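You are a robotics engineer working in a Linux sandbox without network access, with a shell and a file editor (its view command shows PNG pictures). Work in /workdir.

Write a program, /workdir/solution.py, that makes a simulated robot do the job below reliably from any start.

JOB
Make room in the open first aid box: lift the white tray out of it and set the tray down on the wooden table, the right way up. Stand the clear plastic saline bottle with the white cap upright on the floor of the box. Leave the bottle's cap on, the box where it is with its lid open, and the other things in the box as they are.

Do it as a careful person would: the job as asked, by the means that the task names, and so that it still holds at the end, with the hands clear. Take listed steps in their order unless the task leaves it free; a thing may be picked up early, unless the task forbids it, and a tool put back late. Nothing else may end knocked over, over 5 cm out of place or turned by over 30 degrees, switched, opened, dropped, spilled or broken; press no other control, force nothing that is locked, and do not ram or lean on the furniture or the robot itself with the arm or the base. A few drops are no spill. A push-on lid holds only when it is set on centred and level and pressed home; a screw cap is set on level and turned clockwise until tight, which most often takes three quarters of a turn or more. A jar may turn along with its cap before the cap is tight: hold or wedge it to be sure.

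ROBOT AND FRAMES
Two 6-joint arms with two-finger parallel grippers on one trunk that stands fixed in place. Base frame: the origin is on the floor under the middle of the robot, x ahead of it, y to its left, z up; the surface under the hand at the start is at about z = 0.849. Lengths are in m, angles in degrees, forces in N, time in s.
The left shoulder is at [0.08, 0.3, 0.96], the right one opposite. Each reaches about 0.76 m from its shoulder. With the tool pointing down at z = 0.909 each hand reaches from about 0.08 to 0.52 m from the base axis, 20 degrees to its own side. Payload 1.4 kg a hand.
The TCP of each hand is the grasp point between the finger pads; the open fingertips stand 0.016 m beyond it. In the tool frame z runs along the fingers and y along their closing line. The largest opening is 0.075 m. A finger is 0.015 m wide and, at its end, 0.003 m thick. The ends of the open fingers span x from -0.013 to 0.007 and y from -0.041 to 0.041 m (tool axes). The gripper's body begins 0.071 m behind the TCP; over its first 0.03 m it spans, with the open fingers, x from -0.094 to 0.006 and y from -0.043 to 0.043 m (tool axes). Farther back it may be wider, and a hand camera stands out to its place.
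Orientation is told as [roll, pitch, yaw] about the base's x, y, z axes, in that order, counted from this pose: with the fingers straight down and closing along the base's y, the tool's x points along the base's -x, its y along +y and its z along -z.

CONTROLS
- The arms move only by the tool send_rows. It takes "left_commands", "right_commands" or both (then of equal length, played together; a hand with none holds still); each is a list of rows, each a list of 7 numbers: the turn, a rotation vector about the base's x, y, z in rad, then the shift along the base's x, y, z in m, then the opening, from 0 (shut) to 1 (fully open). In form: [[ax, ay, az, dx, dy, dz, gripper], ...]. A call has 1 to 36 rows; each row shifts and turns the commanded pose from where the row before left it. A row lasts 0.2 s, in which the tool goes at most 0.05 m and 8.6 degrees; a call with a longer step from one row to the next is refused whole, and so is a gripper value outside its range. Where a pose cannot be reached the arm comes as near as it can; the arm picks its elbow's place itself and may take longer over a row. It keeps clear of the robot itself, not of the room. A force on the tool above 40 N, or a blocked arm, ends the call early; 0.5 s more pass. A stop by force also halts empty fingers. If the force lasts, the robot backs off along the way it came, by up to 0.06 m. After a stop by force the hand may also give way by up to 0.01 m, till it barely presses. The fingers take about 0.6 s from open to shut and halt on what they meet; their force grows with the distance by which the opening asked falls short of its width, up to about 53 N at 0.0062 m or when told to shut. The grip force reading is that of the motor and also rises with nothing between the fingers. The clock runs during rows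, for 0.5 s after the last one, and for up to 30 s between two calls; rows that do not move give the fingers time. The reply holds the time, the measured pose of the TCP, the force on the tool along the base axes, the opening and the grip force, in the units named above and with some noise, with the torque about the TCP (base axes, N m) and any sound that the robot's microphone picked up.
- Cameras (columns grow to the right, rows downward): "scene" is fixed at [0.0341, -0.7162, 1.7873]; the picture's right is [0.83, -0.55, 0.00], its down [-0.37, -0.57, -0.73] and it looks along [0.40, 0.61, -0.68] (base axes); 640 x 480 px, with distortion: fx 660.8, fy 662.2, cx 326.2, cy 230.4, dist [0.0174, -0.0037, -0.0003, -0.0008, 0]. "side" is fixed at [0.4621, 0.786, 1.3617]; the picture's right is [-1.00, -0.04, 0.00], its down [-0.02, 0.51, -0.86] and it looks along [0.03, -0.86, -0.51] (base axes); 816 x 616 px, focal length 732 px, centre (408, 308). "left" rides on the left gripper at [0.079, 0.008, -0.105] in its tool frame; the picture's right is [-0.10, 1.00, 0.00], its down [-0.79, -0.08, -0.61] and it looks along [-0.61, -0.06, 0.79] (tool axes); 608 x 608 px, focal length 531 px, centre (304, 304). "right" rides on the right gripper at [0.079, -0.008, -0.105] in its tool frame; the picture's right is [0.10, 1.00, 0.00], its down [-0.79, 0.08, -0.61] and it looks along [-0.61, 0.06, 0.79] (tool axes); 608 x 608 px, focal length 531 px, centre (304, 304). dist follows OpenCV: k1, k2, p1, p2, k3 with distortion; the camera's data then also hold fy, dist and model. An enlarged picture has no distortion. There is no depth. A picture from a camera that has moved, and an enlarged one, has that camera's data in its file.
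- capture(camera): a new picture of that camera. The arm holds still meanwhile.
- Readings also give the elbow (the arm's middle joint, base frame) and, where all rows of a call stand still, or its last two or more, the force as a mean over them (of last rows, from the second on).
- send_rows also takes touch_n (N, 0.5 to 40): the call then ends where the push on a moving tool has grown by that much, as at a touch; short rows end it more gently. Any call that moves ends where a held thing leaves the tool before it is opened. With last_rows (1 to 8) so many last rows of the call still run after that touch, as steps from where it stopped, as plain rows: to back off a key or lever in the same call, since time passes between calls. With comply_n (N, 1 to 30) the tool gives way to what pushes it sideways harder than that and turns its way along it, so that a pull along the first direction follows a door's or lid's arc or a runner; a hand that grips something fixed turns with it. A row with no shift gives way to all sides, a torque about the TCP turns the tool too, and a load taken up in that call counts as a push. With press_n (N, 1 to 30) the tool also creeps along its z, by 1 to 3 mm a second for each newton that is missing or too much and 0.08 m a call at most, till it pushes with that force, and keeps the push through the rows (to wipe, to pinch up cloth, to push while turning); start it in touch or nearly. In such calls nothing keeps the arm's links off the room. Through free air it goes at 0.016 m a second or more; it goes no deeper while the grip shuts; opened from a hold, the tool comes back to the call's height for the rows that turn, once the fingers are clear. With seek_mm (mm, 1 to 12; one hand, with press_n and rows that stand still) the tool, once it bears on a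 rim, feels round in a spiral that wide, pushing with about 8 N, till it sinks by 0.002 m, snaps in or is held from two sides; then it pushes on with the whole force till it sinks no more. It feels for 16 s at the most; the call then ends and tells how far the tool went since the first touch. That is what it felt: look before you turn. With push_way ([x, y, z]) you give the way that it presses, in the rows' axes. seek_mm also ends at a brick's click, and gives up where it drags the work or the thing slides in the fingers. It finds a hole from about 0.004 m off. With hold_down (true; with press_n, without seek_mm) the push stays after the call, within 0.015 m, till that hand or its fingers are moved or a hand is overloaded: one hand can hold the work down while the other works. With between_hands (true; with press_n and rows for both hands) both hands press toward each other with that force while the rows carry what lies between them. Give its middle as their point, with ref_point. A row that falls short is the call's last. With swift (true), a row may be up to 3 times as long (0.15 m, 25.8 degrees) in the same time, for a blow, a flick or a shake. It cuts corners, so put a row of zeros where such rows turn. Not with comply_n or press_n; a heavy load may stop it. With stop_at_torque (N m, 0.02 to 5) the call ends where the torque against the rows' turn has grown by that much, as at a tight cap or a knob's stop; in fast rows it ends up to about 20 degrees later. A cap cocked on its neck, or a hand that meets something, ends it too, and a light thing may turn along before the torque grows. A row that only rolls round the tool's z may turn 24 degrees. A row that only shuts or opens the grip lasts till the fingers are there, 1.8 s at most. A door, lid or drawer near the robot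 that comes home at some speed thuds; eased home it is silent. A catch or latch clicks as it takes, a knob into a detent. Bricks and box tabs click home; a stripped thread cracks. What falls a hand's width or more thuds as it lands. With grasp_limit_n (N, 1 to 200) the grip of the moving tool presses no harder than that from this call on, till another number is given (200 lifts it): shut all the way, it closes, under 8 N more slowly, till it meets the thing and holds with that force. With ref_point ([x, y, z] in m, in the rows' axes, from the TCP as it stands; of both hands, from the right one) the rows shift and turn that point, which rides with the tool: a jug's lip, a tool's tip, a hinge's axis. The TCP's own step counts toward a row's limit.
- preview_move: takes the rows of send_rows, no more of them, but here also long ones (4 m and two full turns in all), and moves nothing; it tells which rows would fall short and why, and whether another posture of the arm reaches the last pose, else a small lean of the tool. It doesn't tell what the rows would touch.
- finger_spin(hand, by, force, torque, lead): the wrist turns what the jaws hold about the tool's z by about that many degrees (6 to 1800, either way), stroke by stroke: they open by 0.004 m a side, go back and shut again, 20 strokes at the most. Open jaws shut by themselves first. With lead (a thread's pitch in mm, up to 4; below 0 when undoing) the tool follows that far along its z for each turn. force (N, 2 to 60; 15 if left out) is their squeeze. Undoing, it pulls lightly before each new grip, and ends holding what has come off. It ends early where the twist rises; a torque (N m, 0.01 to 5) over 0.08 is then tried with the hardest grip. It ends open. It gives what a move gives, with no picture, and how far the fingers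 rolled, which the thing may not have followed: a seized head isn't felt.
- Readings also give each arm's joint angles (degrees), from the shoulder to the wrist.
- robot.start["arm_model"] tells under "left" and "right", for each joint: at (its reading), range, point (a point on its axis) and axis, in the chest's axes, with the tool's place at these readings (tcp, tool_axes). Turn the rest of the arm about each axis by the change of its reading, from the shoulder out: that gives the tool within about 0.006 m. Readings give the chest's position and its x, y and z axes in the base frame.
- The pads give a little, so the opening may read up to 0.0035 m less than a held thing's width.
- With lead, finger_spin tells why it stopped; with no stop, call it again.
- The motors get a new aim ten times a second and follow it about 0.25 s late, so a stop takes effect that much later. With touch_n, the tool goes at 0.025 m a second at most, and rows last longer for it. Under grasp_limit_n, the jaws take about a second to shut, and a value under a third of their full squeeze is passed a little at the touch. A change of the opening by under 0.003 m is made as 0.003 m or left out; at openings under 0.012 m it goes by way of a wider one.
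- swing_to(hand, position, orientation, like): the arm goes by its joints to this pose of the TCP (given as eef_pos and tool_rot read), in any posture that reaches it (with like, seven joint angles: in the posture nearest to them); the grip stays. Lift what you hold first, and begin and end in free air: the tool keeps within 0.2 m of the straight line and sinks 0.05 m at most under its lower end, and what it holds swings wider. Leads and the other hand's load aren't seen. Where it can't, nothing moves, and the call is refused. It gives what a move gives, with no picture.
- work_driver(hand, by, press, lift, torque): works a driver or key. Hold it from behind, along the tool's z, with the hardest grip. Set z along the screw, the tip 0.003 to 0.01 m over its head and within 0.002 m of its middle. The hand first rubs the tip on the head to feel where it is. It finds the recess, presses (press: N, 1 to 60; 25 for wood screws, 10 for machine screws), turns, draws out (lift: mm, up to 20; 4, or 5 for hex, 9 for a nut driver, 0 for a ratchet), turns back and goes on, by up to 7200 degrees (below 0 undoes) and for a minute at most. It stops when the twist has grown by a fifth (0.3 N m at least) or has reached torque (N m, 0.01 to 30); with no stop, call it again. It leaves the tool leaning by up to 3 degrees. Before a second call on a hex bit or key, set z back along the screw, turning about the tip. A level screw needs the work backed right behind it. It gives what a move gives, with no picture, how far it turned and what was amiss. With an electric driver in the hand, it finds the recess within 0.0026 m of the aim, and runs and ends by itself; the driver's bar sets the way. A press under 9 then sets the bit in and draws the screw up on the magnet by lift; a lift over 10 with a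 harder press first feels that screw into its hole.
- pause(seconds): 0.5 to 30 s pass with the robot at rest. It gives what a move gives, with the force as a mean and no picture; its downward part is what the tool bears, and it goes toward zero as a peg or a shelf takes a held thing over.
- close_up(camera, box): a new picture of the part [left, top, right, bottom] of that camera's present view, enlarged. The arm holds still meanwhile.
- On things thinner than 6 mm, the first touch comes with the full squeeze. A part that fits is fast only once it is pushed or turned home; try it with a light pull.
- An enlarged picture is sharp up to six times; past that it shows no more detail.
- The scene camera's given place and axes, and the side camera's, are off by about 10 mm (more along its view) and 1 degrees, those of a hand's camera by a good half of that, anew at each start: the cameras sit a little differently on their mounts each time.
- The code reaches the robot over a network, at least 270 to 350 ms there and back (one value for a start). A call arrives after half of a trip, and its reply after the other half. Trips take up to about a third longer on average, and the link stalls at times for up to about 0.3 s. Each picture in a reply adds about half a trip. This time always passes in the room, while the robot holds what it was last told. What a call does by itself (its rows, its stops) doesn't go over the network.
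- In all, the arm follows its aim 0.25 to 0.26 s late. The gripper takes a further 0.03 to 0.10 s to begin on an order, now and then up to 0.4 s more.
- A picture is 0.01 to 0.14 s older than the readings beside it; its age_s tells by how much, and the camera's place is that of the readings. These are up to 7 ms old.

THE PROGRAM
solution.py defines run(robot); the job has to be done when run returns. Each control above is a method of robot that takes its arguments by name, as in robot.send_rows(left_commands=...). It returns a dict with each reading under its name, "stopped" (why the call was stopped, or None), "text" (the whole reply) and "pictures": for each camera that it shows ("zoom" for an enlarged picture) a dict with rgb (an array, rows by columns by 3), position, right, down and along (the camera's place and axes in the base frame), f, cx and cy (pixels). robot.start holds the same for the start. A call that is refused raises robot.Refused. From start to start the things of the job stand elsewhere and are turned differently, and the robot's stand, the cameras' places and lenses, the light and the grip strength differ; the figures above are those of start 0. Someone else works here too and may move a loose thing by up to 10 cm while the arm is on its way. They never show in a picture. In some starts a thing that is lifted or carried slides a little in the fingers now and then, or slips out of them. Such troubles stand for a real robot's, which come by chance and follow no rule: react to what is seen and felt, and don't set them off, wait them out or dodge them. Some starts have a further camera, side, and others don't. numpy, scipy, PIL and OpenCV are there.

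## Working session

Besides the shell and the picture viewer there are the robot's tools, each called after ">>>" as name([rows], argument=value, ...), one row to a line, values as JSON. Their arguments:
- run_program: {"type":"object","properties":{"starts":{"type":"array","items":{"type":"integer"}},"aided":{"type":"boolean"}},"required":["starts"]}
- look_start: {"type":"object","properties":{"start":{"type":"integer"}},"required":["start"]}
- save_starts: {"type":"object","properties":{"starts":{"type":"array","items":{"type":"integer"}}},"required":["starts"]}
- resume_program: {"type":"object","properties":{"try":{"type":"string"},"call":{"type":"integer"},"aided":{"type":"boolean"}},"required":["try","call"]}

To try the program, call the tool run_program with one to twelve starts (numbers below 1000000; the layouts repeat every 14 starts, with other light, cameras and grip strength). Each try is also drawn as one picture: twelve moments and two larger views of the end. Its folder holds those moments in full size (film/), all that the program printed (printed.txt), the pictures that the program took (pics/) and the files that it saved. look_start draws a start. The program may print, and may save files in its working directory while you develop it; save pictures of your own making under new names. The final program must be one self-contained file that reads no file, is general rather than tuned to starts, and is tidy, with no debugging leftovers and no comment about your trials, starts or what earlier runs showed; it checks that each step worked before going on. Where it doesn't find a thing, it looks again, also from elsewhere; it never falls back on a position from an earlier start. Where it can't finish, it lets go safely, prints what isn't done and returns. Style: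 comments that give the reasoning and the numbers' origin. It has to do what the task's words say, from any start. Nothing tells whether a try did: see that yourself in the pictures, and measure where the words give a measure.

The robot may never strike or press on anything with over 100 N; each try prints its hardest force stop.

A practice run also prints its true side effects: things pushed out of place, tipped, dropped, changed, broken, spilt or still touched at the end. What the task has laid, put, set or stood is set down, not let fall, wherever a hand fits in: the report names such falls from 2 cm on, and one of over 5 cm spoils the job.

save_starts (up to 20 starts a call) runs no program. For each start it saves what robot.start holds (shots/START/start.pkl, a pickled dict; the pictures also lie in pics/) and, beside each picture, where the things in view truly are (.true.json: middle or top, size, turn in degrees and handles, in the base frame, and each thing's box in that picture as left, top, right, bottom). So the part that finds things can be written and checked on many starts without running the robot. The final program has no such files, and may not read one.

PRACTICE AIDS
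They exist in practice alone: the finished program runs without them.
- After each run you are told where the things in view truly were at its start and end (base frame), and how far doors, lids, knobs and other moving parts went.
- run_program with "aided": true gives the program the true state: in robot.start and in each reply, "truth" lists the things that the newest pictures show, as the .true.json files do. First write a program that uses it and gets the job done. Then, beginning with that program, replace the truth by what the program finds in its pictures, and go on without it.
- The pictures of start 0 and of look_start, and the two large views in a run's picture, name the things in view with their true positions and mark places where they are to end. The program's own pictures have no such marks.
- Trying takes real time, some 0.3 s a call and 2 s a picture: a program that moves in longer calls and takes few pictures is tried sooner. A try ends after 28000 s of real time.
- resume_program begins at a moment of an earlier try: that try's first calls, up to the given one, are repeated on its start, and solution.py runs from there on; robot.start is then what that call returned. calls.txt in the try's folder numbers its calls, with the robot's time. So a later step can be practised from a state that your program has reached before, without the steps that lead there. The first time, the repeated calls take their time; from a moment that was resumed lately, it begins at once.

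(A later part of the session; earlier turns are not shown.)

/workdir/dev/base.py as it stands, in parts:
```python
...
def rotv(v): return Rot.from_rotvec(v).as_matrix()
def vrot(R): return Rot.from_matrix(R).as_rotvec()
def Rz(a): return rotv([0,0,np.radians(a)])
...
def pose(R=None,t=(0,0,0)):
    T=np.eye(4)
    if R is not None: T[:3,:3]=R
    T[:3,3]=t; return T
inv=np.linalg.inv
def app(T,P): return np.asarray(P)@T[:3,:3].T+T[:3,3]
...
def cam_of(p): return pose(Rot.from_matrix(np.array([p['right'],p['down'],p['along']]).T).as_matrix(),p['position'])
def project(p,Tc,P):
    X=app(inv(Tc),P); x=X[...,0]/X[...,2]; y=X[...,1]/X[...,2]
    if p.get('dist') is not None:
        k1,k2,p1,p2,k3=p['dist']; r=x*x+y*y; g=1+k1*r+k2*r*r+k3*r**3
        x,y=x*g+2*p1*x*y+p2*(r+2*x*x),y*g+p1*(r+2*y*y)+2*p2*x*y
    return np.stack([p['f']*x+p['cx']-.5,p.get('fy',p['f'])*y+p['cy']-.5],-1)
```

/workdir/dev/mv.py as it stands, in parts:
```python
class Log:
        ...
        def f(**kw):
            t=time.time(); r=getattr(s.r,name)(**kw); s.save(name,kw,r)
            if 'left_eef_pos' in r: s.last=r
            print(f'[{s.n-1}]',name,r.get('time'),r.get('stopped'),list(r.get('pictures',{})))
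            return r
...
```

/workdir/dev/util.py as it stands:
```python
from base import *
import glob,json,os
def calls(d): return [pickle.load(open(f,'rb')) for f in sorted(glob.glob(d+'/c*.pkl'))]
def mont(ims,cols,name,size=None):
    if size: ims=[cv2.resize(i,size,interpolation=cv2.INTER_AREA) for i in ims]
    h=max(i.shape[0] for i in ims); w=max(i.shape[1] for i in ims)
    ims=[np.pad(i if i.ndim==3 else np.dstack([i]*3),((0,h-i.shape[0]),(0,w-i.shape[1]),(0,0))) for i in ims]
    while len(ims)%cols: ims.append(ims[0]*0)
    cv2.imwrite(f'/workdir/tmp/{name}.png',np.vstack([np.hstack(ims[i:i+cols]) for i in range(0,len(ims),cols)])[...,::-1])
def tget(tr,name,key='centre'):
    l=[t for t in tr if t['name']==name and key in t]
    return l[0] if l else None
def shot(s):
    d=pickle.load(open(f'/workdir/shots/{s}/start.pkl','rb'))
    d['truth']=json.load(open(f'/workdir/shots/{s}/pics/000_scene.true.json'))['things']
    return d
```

View /workdir/tmp/a.png

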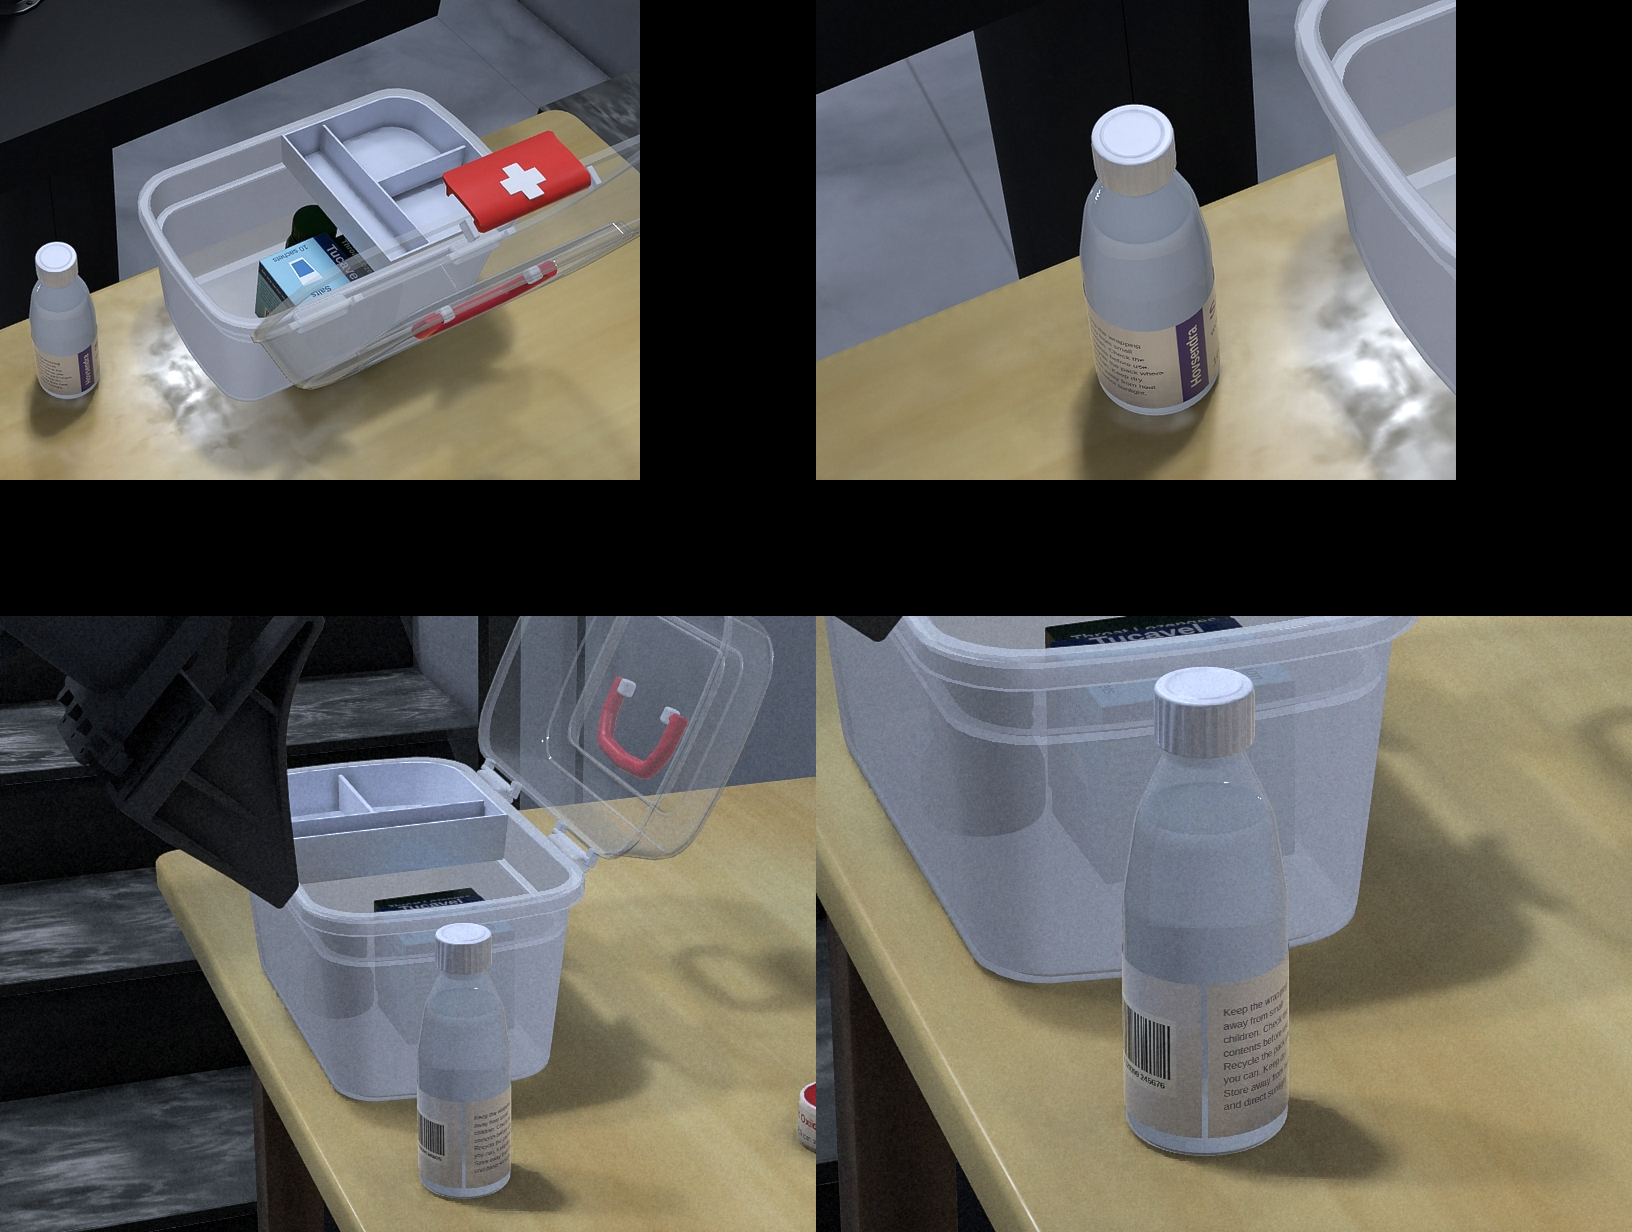

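```bash
cd /workdir/dev; cat > m1.py <<'E'
from util import *
def rrect(a,b,r,z,step=0.006):
    pts=[];tan=[]
    for k,(sx,sy) in enumerate(((1,1),(-1,1),(-1,-1),(1,-1))):
        c=np.array([sx*(a-r),sy*(b-r)])
        for t in (np.arange(8)+.5)/8:
            an=(k+t)*np.pi/2; pts.append([*(c+r*np.array([np.cos(an),np.sin(an)])),z]); tan.append([-np.sin(an),np.cos(an),0])
        an=(k+1)*np.pi/2; p=c+r*np.array([np.cos(an),np.sin(an)]); d=np.array([-np.sin(an),np.cos(an)]); L=2*((a,b)[k%2]-r); n=(12,28)[k%2]
        for t in (np.arange(n)+.5)/n: pts.append([*(p+d*L*t),z]); tan.append([*d,0])
    return np.array(pts),np.array(tan)
def seg(a,b,n=20):
    a=np.array(a,float);b=np.array(b,float);t=(np.arange(n)+.5)[:,None]/n
    return a+(b-a)*t,np.tile((b-a)/np.linalg.norm(b-a),(n,1))
def model():
    L=[rrect(.0845,.1375,.042,.118),rrect(.063,.116,.022,0.0),rrect(.072,.125,.03,.092)]
    P,T=rrect(.074,.1285,.033,.123); m=P[:,1]>0.002; L.append((P[m],T[m]))
    L+=[seg([-.074,.0015,.123],[.074,.0015,.123]),seg([-.073,.035,.121],[.073,.035,.121]),seg([0,.035,.121],[0,.127,.121])]
    return np.vstack([l[0] for l in L]),np.vstack([l[1] for l in L])
def boxT(tr):
    t=tget(tr,'first aid box'); R=Rz(t['yaw']+90)
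    return pose(R,np.array([*t['centre'][:2],t['foot_top_z'][0]])-R@[0.003,0,0])
def draw(p,Tc,P,col=(255,0,0),im=None,k=1):
    if im is None: im=cv2.resize(np.clip(p['rgb']*1.3,0,255).astype(np.uint8),None,fx=k,fy=k,interpolation=cv2.INTER_CUBIC)
    ok=app(inv(Tc),P)[:,2]>0.01
    for u in project(p,Tc,P[ok]):
        if np.abs(u).max()<3000: cv2.circle(im,tuple(int(x) for x in np.round(((u+.5)*k-.5)*16)),14,col,-1,cv2.LINE_AA,4)
    return im
if __name__=='__main__':
    C=calls('../runs/002_start5'); B=boxT(C[0][2]['truth']); P,T=model()
    ps=[list(r['pictures'].values())[0] for n,k,r in C if n in('capture','close_up')]
    mont([draw(p,cam_of(p),app(B,P)) for p in [ps[i] for i in (0,4,5,9,17,21)]],3,'a')
E
python3 m1.py
```

```text
(no output)
```

View /workdir/tmp/a.png

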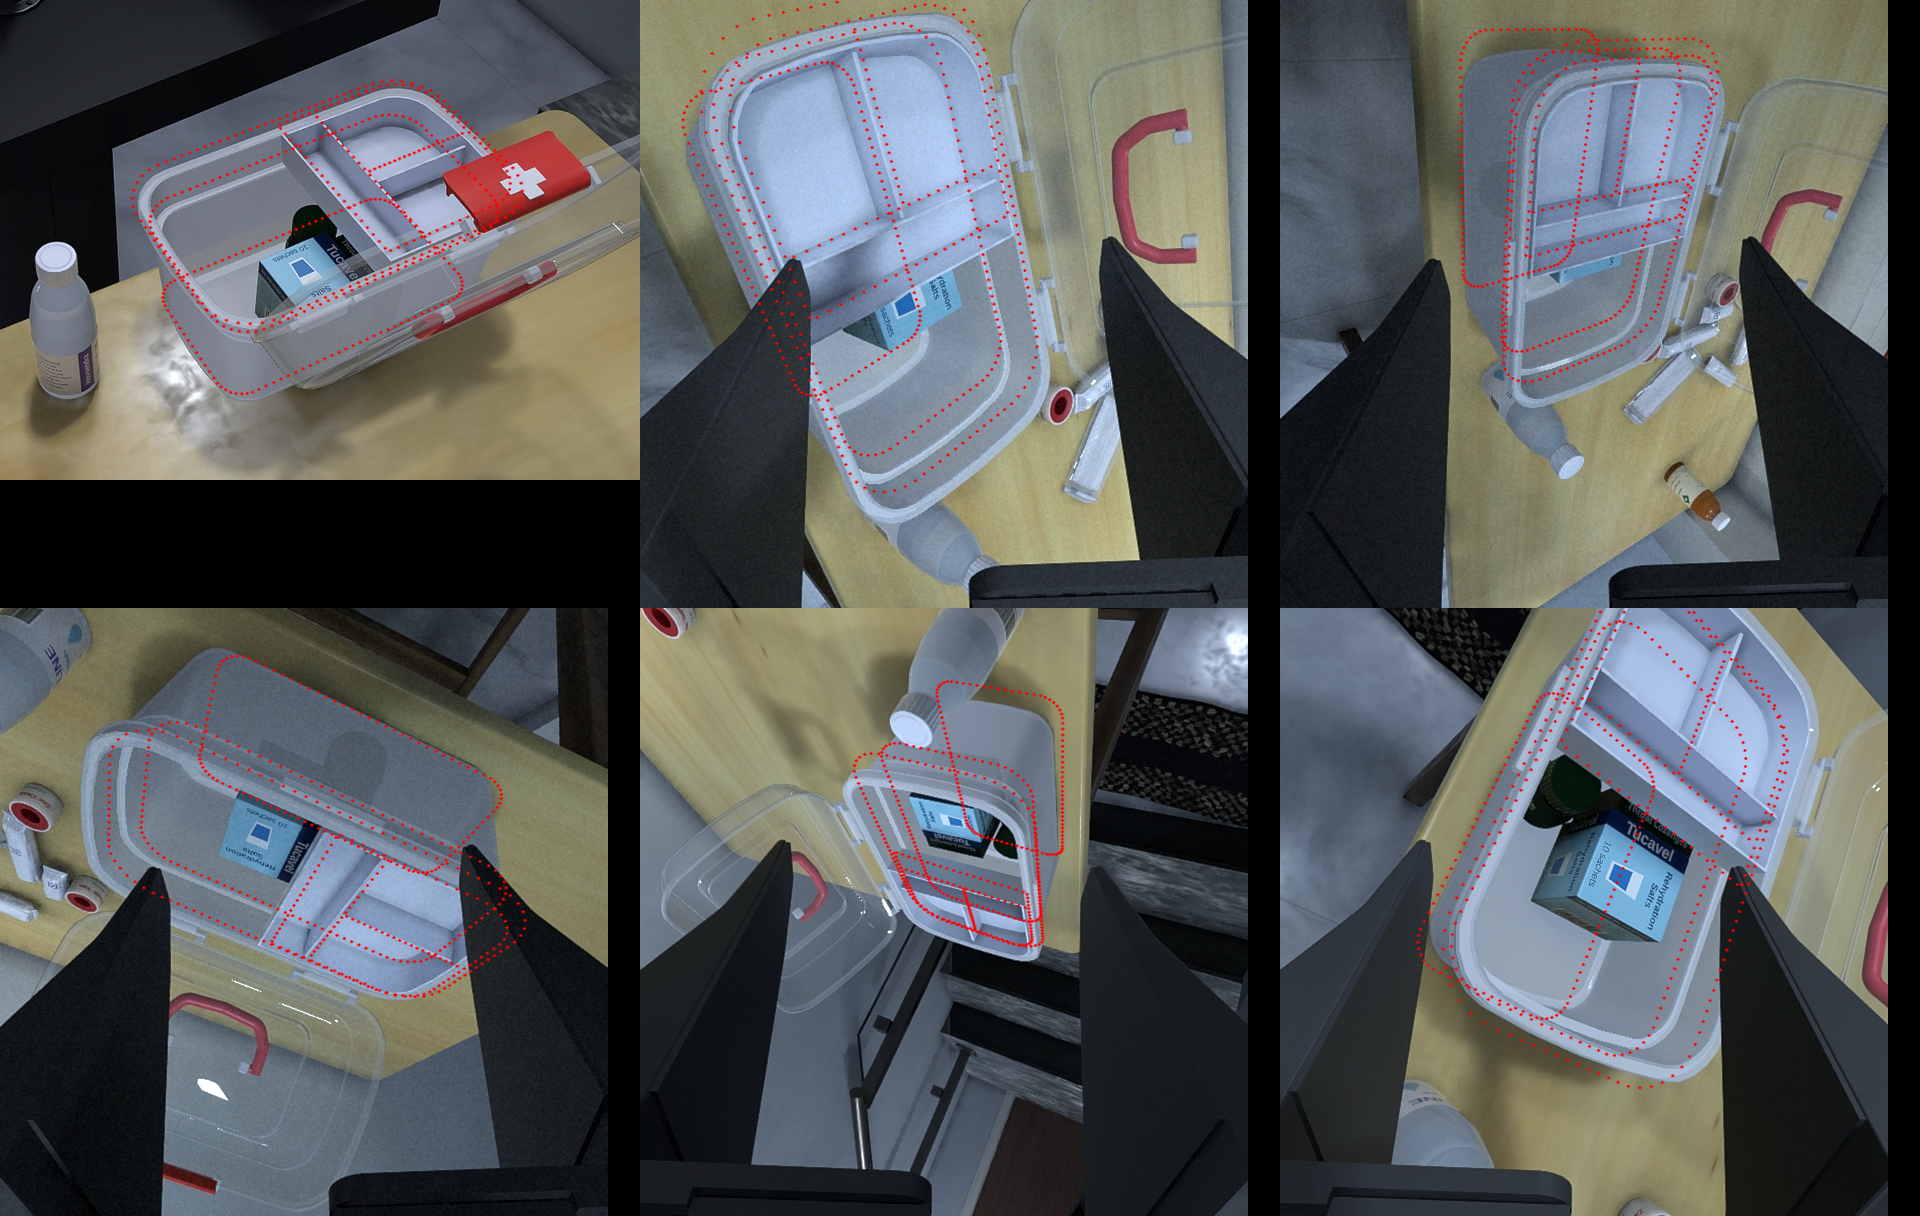

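```bash
cd /workdir/dev; cat > m2.py <<'E'
from m1 import *
class View:
    def __init__(s,p,hand=False):
        s.p=p; s.T=cam_of(p); rgb=cv2.GaussianBlur(p['rgb'].astype(np.float32),(0,0),0.7)
        L=np.log(rgb+15); lum=np.log(rgb.mean(2)+15)
        s.ch=np.dstack([lum,cv2.GaussianBlur(L[...,2]-.5*(L[...,0]+L[...,1]),(0,0),0.7)*.7])
        s.gx=cv2.Sobel(s.ch,-1,1,0,scale=1/8); s.gy=cv2.Sobel(s.ch,-1,0,1,scale=1/8)
        s.ok=np.ones(lum.shape,np.float32)
        if hand:
            m=(cv2.GaussianBlur(rgb.max(2),(0,0),1.5)<62).astype(np.uint8); m[:215]=0; m[:540,190:425]=0
            s.ok=1-cv2.dilate(m,np.ones((9,9))).astype(np.float32)
        s.gx*=s.ok[...,None]; s.gy*=s.ok[...,None]
    def grad(s,U,n):
        U=U.astype(np.float32)
        gx=cv2.remap(s.gx,U,None,cv2.INTER_LINEAR); gy=cv2.remap(s.gy,U,None,cv2.INTER_LINEAR)
        return gx*n[:,None,:1]+gy*n[:,None,1:], gx*n[:,None,1:]-gy*n[:,None,:1]
    def strength(s,U,n):
        g,h=s.grad(U,n); g=np.maximum(np.linalg.norm(g,axis=2)-1.5*np.linalg.norm(h,axis=2),0); return g/(g+0.03)
    def pn(s,T,P,D):
        u=project(s.p,T,P); t=project(s.p,T,P+D*1e-4)-u; t/=np.linalg.norm(t,axis=1)[:,None]+1e-12
        return u,np.stack([-t[:,1],t[:,0]],1)
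def sdf(P,a,b,r):
    q=np.abs(P[...,:2])-[a-r,b-r]; return np.linalg.norm(np.maximum(q,0),axis=-1)+np.minimum(q.max(-1),0)-r
def at_z(P,c,z): return P+(c-P)*((z-P[:,2])/(c[2]-P[:,2]))[:,None]
def facing(P,D,c): return ((c-P)[:,0]*D[:,1]-(c-P)[:,1]*D[:,0])/np.abs(c[2]-P[:,2])
PAR=dict(ri=.0755,rr=.034,rz=.123,fo=.0845,fr=.042,fz=.116,ro=.082,roz=.122,li=.0705,lo=.0745,lr=.03,lz=.092,bo=.063,br=.022,bz=0.001,ty=.0022,dy=.034,dz=.121,ta=.0735,tr=.033,L=.053,tb=.128,Lb=.053)
def parts(c,p):
    L={}
    def ring(a,r,z,l=None): return rrect(a,a+(l or p['L']),r,z)
    P,D=ring(p['ri'],p['rr'],p['rz']); L['rimin']=(P,D,P[:,1]<-.004)
    P,D=ring(p['fo'],p['fr'],p['fz']); L['flange']=(P,D,(facing(P,D,c)<0.1)&(facing(P,D,c)>-.3)&~((P[:,0]>0)&(np.abs(P[:,1])<.1)))
    P,D=ring(p['ro'],p['fr']+p['ro']-p['fo'],p['roz']); L['rimout']=(P,D,(facing(P,D,c)<-.5)&~((P[:,0]>0)&(np.abs(P[:,1])<.1)))
    for k in ('li','lo'):
        P,D=ring(p[k],p['lr']+p[k]-p['li'],p['lz']); Q=at_z(P,c,.123); L[k]=(P,D,(sdf(Q,.0755,.1285,.034)<-.003)&(Q[:,1]<0)&(P[:,1]<0))
    P,D=ring(p['bo'],p['br'],p['bz'],p['Lb']); L['bot']=(P,D,sdf(at_z(P,c,.11),.0845,.1375,.042)>.003)
    L['bot']=(P,D,L['bot'][2]&(facing(P,D,c)>.15))
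    P,D=rrect(p['ta'],p['tb'],p['tr'],.123); L['tray']=(P,D,P[:,1]>.004)
    for k,(P,D) in dict(tw=seg([-.072,p['ty'],.123],[.072,p['ty'],.123],30),d1=seg([-.072,p['dy'],p['dz']],[.072,p['dy'],p['dz']],30),d2=seg([0,.036,p['dz']],[0,.125,p['dz']],24)).items(): L[k]=(P,D,np.ones(len(P),bool))
    return L
def flat(c,p=PAR):
    L=parts(c,p).values(); return [np.concatenate([l[i] for l in L]) for i in range(3)]
def step(T,x): return pose(rotv(x[:3]),np.array([0,0,.11])-rotv(x[:3])@[0,0,.11]+x[3:])@T
def targets(v,T,P,D,sig):
    u,n=v.pn(T,P,D); s=np.arange(-int(2.5*sig+2),int(2.5*sig+2)+.1,.5)
    G=v.strength(u[:,None]+s[None,:,None]*n[:,None],n)
    w=G**2*np.exp(-s*s/2/sig**2); W=w.sum(1)
    return u,n,(w@s)/(W+1e-9),W/(W+.3)
def refine(v,T,sigs,p=PAR):
    for sig in sigs:
        P,D,m=flat(T[:3,3],p); P=P[m];D=D[m]
        for it in range(3):
            u,n,e,W=targets(v,T,P,D,sig)
            J=np.stack([((project(v.p,step(T,x*1e-5),P)-u)*n).sum(1)/1e-5 for x in np.eye(6)],1)
            x=np.linalg.solve((J.T*W)@J+np.diag([1e4]*3+[1e5]*3),(J.T*W)@e*1.3); T=step(T,x)
    u,n=v.pn(T,P,D); return T,v.strength(u[:,None]+np.array([-.7,0,.7])[None,:,None]*n[:,None],n).max(1).sum()
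def coarse(v,T):
    P,D,m=flat(T[:3,3]); u,n=v.pn(T,P[m],D[m]); g=np.arange(-40,41,1.5); S=np.stack(np.meshgrid(g,g),-1).reshape(-1,2)
    sc=cv2.GaussianBlur(v.strength(u[:,None]+S[None],n).sum(0).reshape(len(g),-1),(0,0),1.5).ravel(); d=S[sc.argmax()]
    return T@pose(rotv([d[1]/v.p['f'],-d[0]/v.p['f'],0]))
if __name__=='__main__':
    C=calls('../runs/002_start5'); B=boxT(C[0][2]['truth']); out=[]; rng=np.random.default_rng(0)
    for n,k,r in C:
        if 'left_eef_pos' in r: last=r
        if n not in('capture','close_up'): continue
        p=list(r['pictures'].values())[0]
        if p['f']>2100: continue
        v=View(p,n=='capture'); T0=coarse(v,inv(B)@v.T)
        R=[refine(v,step(T0,rng.normal(size=6)*[.02,.02,.02,.002,.002,.004]*(i>0)),(5,3,2,1.5,1)) for i in range(6)]
        T,s=max(R,key=lambda x:x[1]); out.append((p,T,k['camera'],last)); E=B@T@inv(v.T)
        print(k['camera'],[int(x[1]) for x in R],np.degrees(vrot(E[:3,:3])).round(1),(((B@T)[:3,3]-v.T[:3,3])*1000).round(1))
    pickle.dump(out,open('fit5.pkl','wb'))
    ims=[]
    for p,T,c,l in out:
        P,D,m=flat(T[:3,3]); ims.append(draw(p,T,P[m]))
    mont(ims[2:],5,'a',(400,400))
E
time python3 m2.py
```

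```text
scene [198, 198, 198, 198, 198, 198] [-0.3  0.5  1.5] [ 4.5 18.4 -1.7]
side [192, 192, 192, 192, 192, 192] [-0.7 -0.3 -0.2] [-1.9 -5.8 10.7]
left [172, 171, 171, 171, 172, 172] [2.3 0.  0.3] [ 7.7 -0.6 -3.6]
left [192, 192, 192, 192, 192, 193] [2.7 0.3 0.4] [ 5.9 -6.1 -2.9]
left [169, 169, 169, 169, 169, 169] [ 1.6  1.  -0.4] [10.5  3.  -6. ]
left [162, 159, 162, 161, 162, 162] [1.2 1.2 0.3] [ 8.3 -5.6 -9.5]
left [177, 177, 177, 177, 177, 177] [ 1.4  1.5 -0.1] [12.4 -0.8 -7.7]
left [171, 171, 171, 171, 171, 171] [ 1.1  0.3 -1.1] [ 9.4 11.7 -6.7]
left [163, 164, 162, 163, 162, 164] [ 1.1  1.6 -0.2] [ 9.5 -6.3 -7.2]
left [164, 164, 165, 165, 162, 164] [ 1.5  1.  -0.2] [11.7  3.9 -7.7]
left [166, 166, 166, 166, 166, 166] [0.3 1.5 0.7] [11.4 -7.  -9.8]
left [154, 153, 154, 154, 154, 154] [0.7 1.  0.2] [ 11.5   4.7 -11.3]
right [145, 144, 145, 145, 144, 145] [-5.1  2.6 -0.8] [13.5 15.2  0.7]
right [174, 173, 174, 174, 174, 173] [-1.1  1.5 -0.9] [ -0.2   0.8 -11.2]
right [205, 204, 205, 197, 197, 160] [-1.2  2.5 -0.2] [ 4.5  5.4 -4.7]
right [223, 223, 223, 223, 223, 223] [-0.7  1.7 -1.4] [-0.2  6.5 -6. ]
right [190, 190, 190, 190, 190, 190] [-1.8  1.9 -1.8] [ 6.9  9.5 -3.4]
right [139, 130, 139, 130, 139, 139] [-1.4  0.9 -2.4] [ 9.8  4.5 -4.6]
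right [130, 133, 135, 133, 130, 130] [-3.8  2.8 -2.5] [19.1 16.1  3.1]
right [122, 125, 119, 89, 122, 111] [ 0.2  1.2 -0.2] [  9.3 -10.9 -15.1]
right [118, 124, 122, 126, 124, 100] [-6.   0.1 -2.8] [-12.2  37.7  11.7]
right [186, 186, 186, 186, 186, 186] [-1.5  1.3 -2.5] [12.   7.8 -9. ]
real	0m7.687s
user	0m7.471s
sys	0m0.413s
```

View /workdir/tmp/a.png

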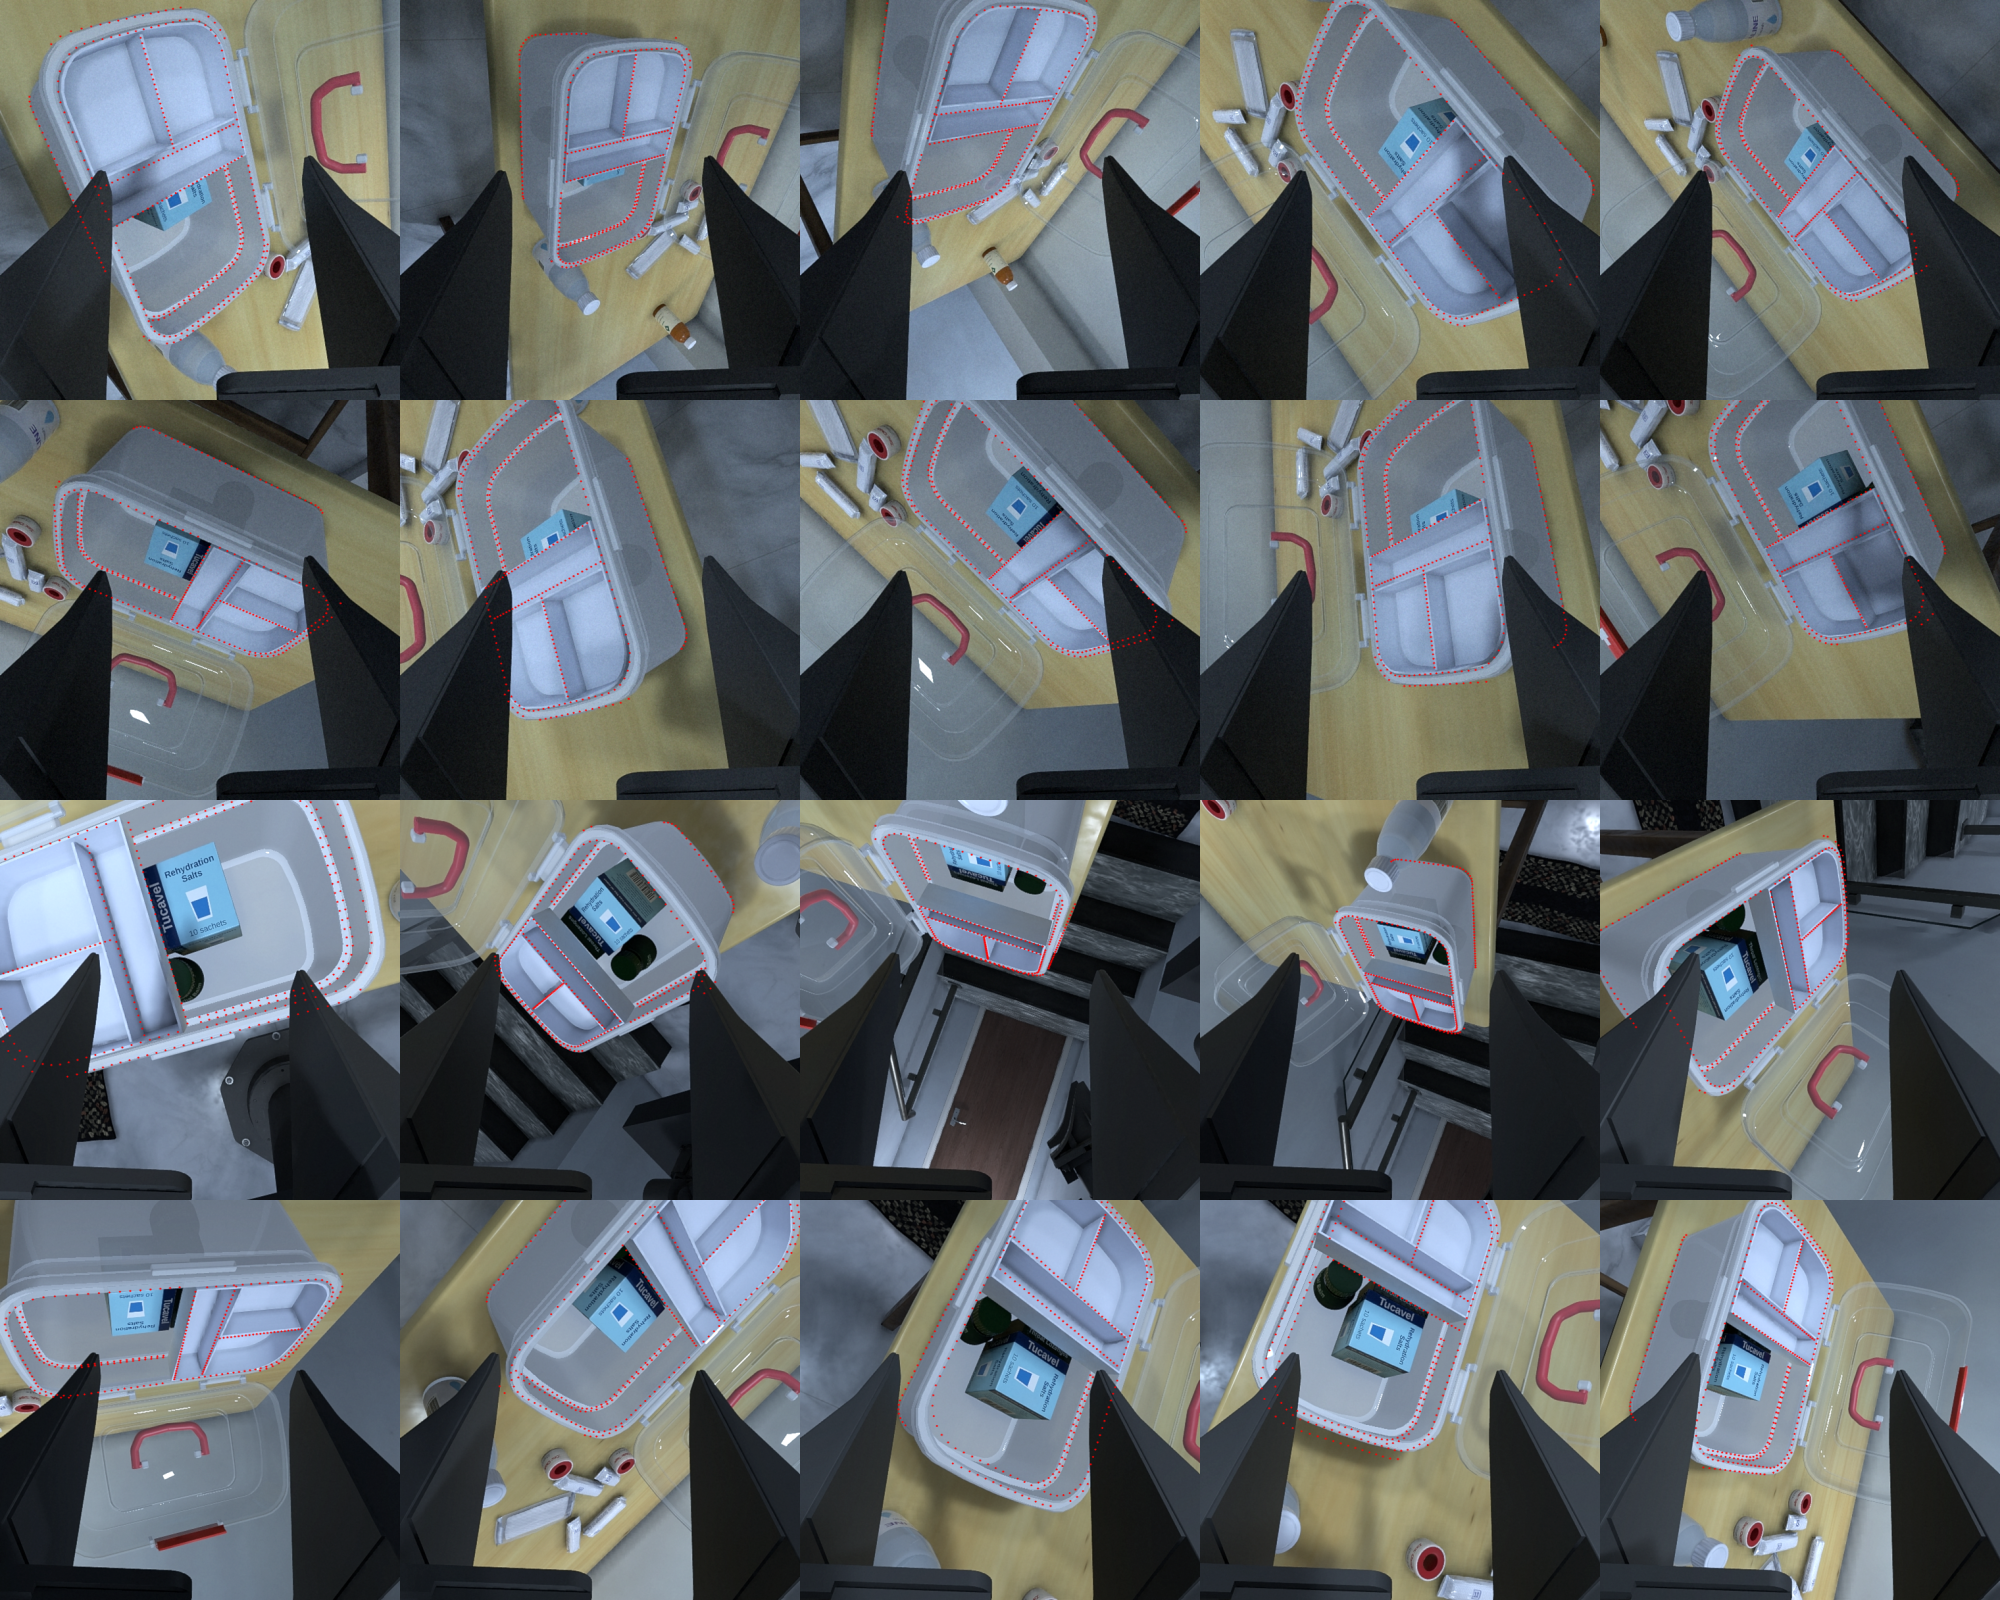

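```bash
cd /workdir/dev; cat > m3.py <<'E'
from m2 import *
F=pickle.load(open('fit5.pkl','rb'))
V=[View(p,c in('left','right')) for p,T,c,l in F]; Ts=[f[1] for f in F]
par=dict(PAR)
keys=[k for k in par if k not in('bz','fo','L')]
def bundle(idx,sigs):
    for sig in sigs:
        H=np.eye(len(keys))*3e6; b=np.zeros(len(keys)); st=[]
        for i in idx:
            v,T=V[i],Ts[i]; P,D,m=flat(T[:3,3],par); u,n,e,W=targets(v,T,P[m],D[m],sig)
            J=np.stack([((project(v.p,step(T,x*1e-5),P[m])-u)*n).sum(1)/1e-5 for x in np.eye(6)],1)
            K=np.stack([((project(v.p,T,DP[k][m]+P[m])-u)*n).sum(1)/1e-5 for k in keys],1)
            A=inv((J.T*W)@J+np.diag([1e3]*3+[1e4]*3)); X=(J.T*W)@K; g=(J.T*W)@e
            H+=(K.T*W)@K-X.T@A@X; b+=(K.T*W)@e-X.T@A@g; st.append((A,X,g))
        d=np.linalg.solve(H,b)
        for k,x in zip(keys,d): par[k]+=x
        for i,(A,X,g) in zip(idx,st): Ts[i]=step(Ts[i],A@(g-X@d))
c=np.array([0,0,1.]); DP={k:flat(c,{**par,k:par[k]+1e-5})[0]-flat(c,par)[0] for k in keys}
good=[0,1,2,3,4,5,6,7,8,9,10,11,13,14,15,16,21]
bundle(good,[4]*6+[3]*8+[2]*10+[1.3]*10)
print({k:round(v*1000,1) for k,v in par.items()})
C=calls('../runs/002_start5'); B=boxT(C[0][2]['truth']); rng=np.random.default_rng(0)
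for i,v in enumerate(V):
    R=[refine(v,step(Ts[i],rng.normal(size=6)*[.03,.03,.03,.004,.004,.006]*(j>0)),(5,3,2,1.5,1),par) for j in range(8)]
    Ts[i],s=max(R,key=lambda x:x[1]);E=B@Ts[i]@inv(v.T)
    print([int(x[1]) for x in R],np.degrees(vrot(E[:3,:3])).round(1),(((B@Ts[i])[:3,3]-v.T[:3,3])*1000).round(1))
bundle(range(len(V)),[2]*5+[1.3]*10+[1]*10)
print({k:float(round(v*1000,1)) for k,v in par.items()})
pickle.dump(([(f[0],T,f[2],f[3]) for f,T in zip(F,Ts)],par),open('fit5b.pkl','wb'))
ims=[]
for i in (12,19):
    P,D,m=flat(Ts[i][:3,3],par); ims.append(draw(V[i].p,Ts[i],P[m],k=1.6))
mont(ims,2,'a')
E
time python3 m3.py
```

```text
{'ri': np.float64(75.7), 'rr': np.float64(36.2), 'rz': np.float64(121.7), 'fo': 84.5, 'fr': np.float64(43.9), 'fz': np.float64(120.2), 'ro': np.float64(83.8), 'roz': np.float64(123.2), 'li': np.float64(75.0), 'lo': np.float64(75.0), 'lr': np.float64(33.6), 'lz': np.float64(85.8), 'bo': np.float64(65.0), 'br': np.float64(29.3), 'bz': 1.0, 'ty': np.float64(2.2), 'dy': np.float64(39.6), 'dz': np.float64(118.9), 'ta': np.float64(74.1), 'tr': np.float64(39.4), 'L': 53.0, 'tb': np.float64(128.3), 'Lb': np.float64(53.4)}
[233, 234, 232, 233, 234, 233, 233, 123] [0.1 0.6 0.7] [9.3 2.8 6.3]
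[182, 182, 182, 182, 182, 182, 184, 182] [-0.5 -0.1 -0. ] [ -0.8 -13.4   9.9]
[199, 199, 199, 199, 199, 199, 141, 199] [2.  0.  0.5] [ 6.9  0.6 -3.9]
[227, 227, 227, 227, 227, 227, 227, 227] [2.3 0.6 0.4] [ 6.  -1.5 -1.8]
[188, 188, 188, 188, 188, 188, 188, 188] [2.2 1.3 0.4] [ 6.4 -2.  -2.2]
[186, 186, 186, 186, 186, 186, 186, 186] [ 1.   1.6 -0.1] [ 8.4 -2.8 -7.6]
[201, 198, 201, 201, 201, 201, 201, 201] [1.3 1.5 0.1] [ 9.8 -0.7 -6.3]
[200, 200, 200, 200, 200, 200, 200, 200] [2.4 0.3 0.5] [ 8.2 -1.2 -7.8]
[189, 189, 189, 164, 188, 189, 189, 189] [1.  1.8 0. ] [ 8.4 -6.1 -7.6]
[185, 131, 185, 185, 185, 184, 184, 123] [2.  0.7 0.6] [ 8.6 -1.1 -8.2]
[199, 199, 199, 199, 199, 199, 199, 199] [0.4 1.8 0.4] [11.5 -5.7 -7.3]
[170, 169, 170, 169, 170, 169, 170, 169] [1.6 0.8 0.8] [ 8.2 -1.6 -9.6]
[167, 142, 166, 147, 104, 112, 142, 143] [-1.3  1.8 -0.7] [ 9.4 -4.1 -5.9]
[209, 209, 209, 186, 209, 209, 209, 209] [-0.9  1.7 -1.2] [ -1.   -1.1 -10.4]
[194, 187, 196, 192, 187, 189, 202, 178] [-1.1  2.3 -0.8] [-2.7  1.  -3.7]
[222, 222, 222, 222, 222, 222, 222, 222] [-0.3  1.8 -0.9] [ 1.  -0.  -6.8]
[202, 117, 202, 202, 202, 202, 202, 202] [-0.9  2.2 -1. ] [ 8.1  3.3 -3.9]
[170, 170, 170, 170, 145, 154, 170, 170] [-0.6  1.  -1.1] [ 8.8 -3.1 -4.9]
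[138, 177, 173, 143, 174, 135, 136, 138] [-1.3  0.4 -1.4] [ 7.5 -1.5 -9.8]
[187, 187, 116, 109, 187, 187, 100, 187] [-1.5  1.9 -1.4] [ 8.7  4.9 -7.8]
[122, 121, 116, 139, 116, 124, 113, 122] [-3.4 -1.4 -4.2] [-19.3  18.9  -7.1]
[224, 224, 224, 224, 224, 224, 224, 224] [-0.9  1.4 -1.9] [10.   2.7 -7.5]
{'ri': 75.9, 'rr': 36.1, 'rz': 121.6, 'fo': 84.5, 'fr': 43.6, 'fz': 121.6, 'ro': 84.0, 'roz': 123.2, 'li': 75.2, 'lo': 75.2, 'lr': 36.5, 'lz': 85.8, 'bo': 64.9, 'br': 29.6, 'bz': 1.0, 'ty': 2.1, 'dy': 39.8, 'dz': 118.6, 'ta': 73.8, 'tr': 37.7, 'L': 53.0, 'tb': 128.2, 'Lb': 53.8}
real	0m14.159s
user	0m13.850s
sys	0m0.344s
```

View /workdir/tmp/a.png

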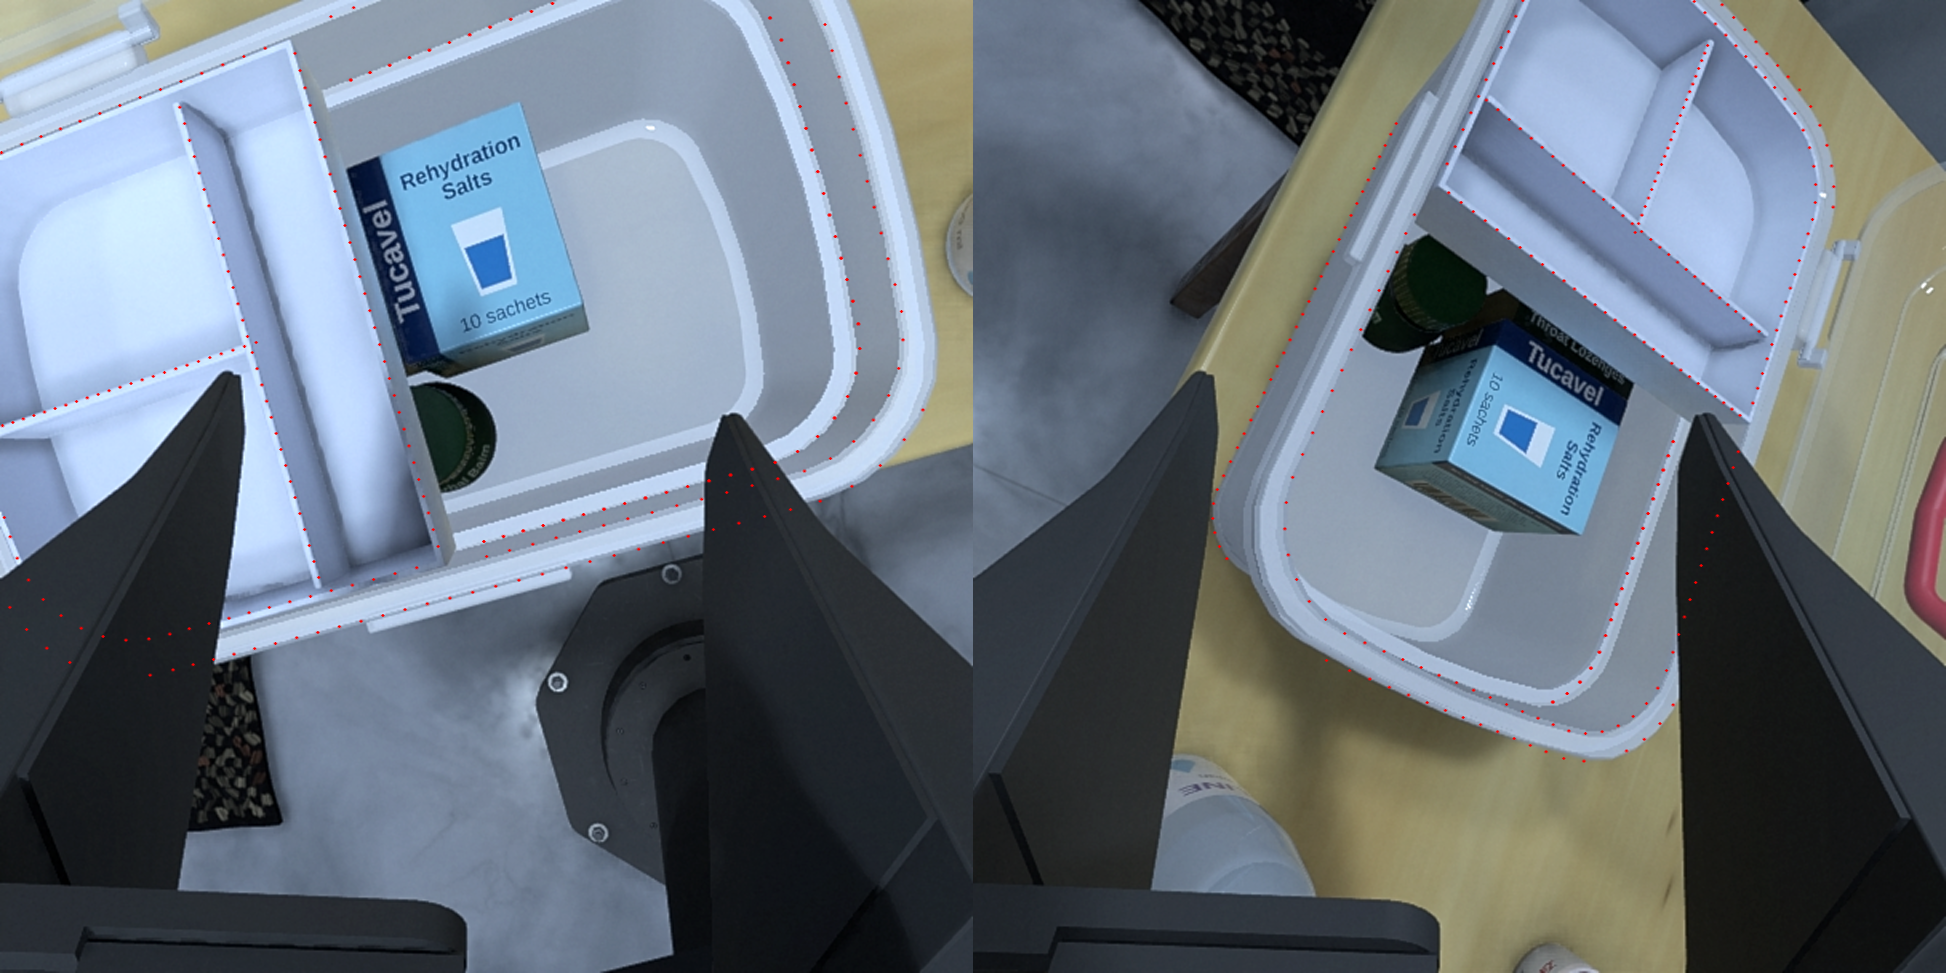

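```bash
cd /workdir/dev; cat > m4.py <<'E'
from m2 import *
F,par=pickle.load(open('fit5b.pkl','rb'))
def rect(p,T,z,xr=(-.1,.11),yr=(-.15,.15),res=.0003):
    X,Y=np.meshgrid(np.arange(*xr,res),np.arange(*yr,res),indexing='ij')
    U=project(p,T,np.stack([X,Y,X*0+z],-1)).astype(np.float32)
    im=cv2.remap(p['rgb'],U,None,cv2.INTER_CUBIC); im=np.clip((im.astype(float)-50)*1.9,0,255).astype(np.uint8)
    for x in np.arange(-.1,.11,.01):
        for y in np.arange(-.15,.151,.01): cv2.circle(im,(int(round((y-yr[0])/res)),int(round((x-xr[0])/res))),2 if round(x*100)%5==0 and round(y*100)%5==0 else 1,(255,0,0),-1)
    return im
mont([rect(*F[12][:2],.122),rect(*F[2][:2],.122),rect(*F[12][:2],.092),rect(*F[0][:2],.122)],2,'a')
E
python3 m4.py
```

```text
(no output)
```

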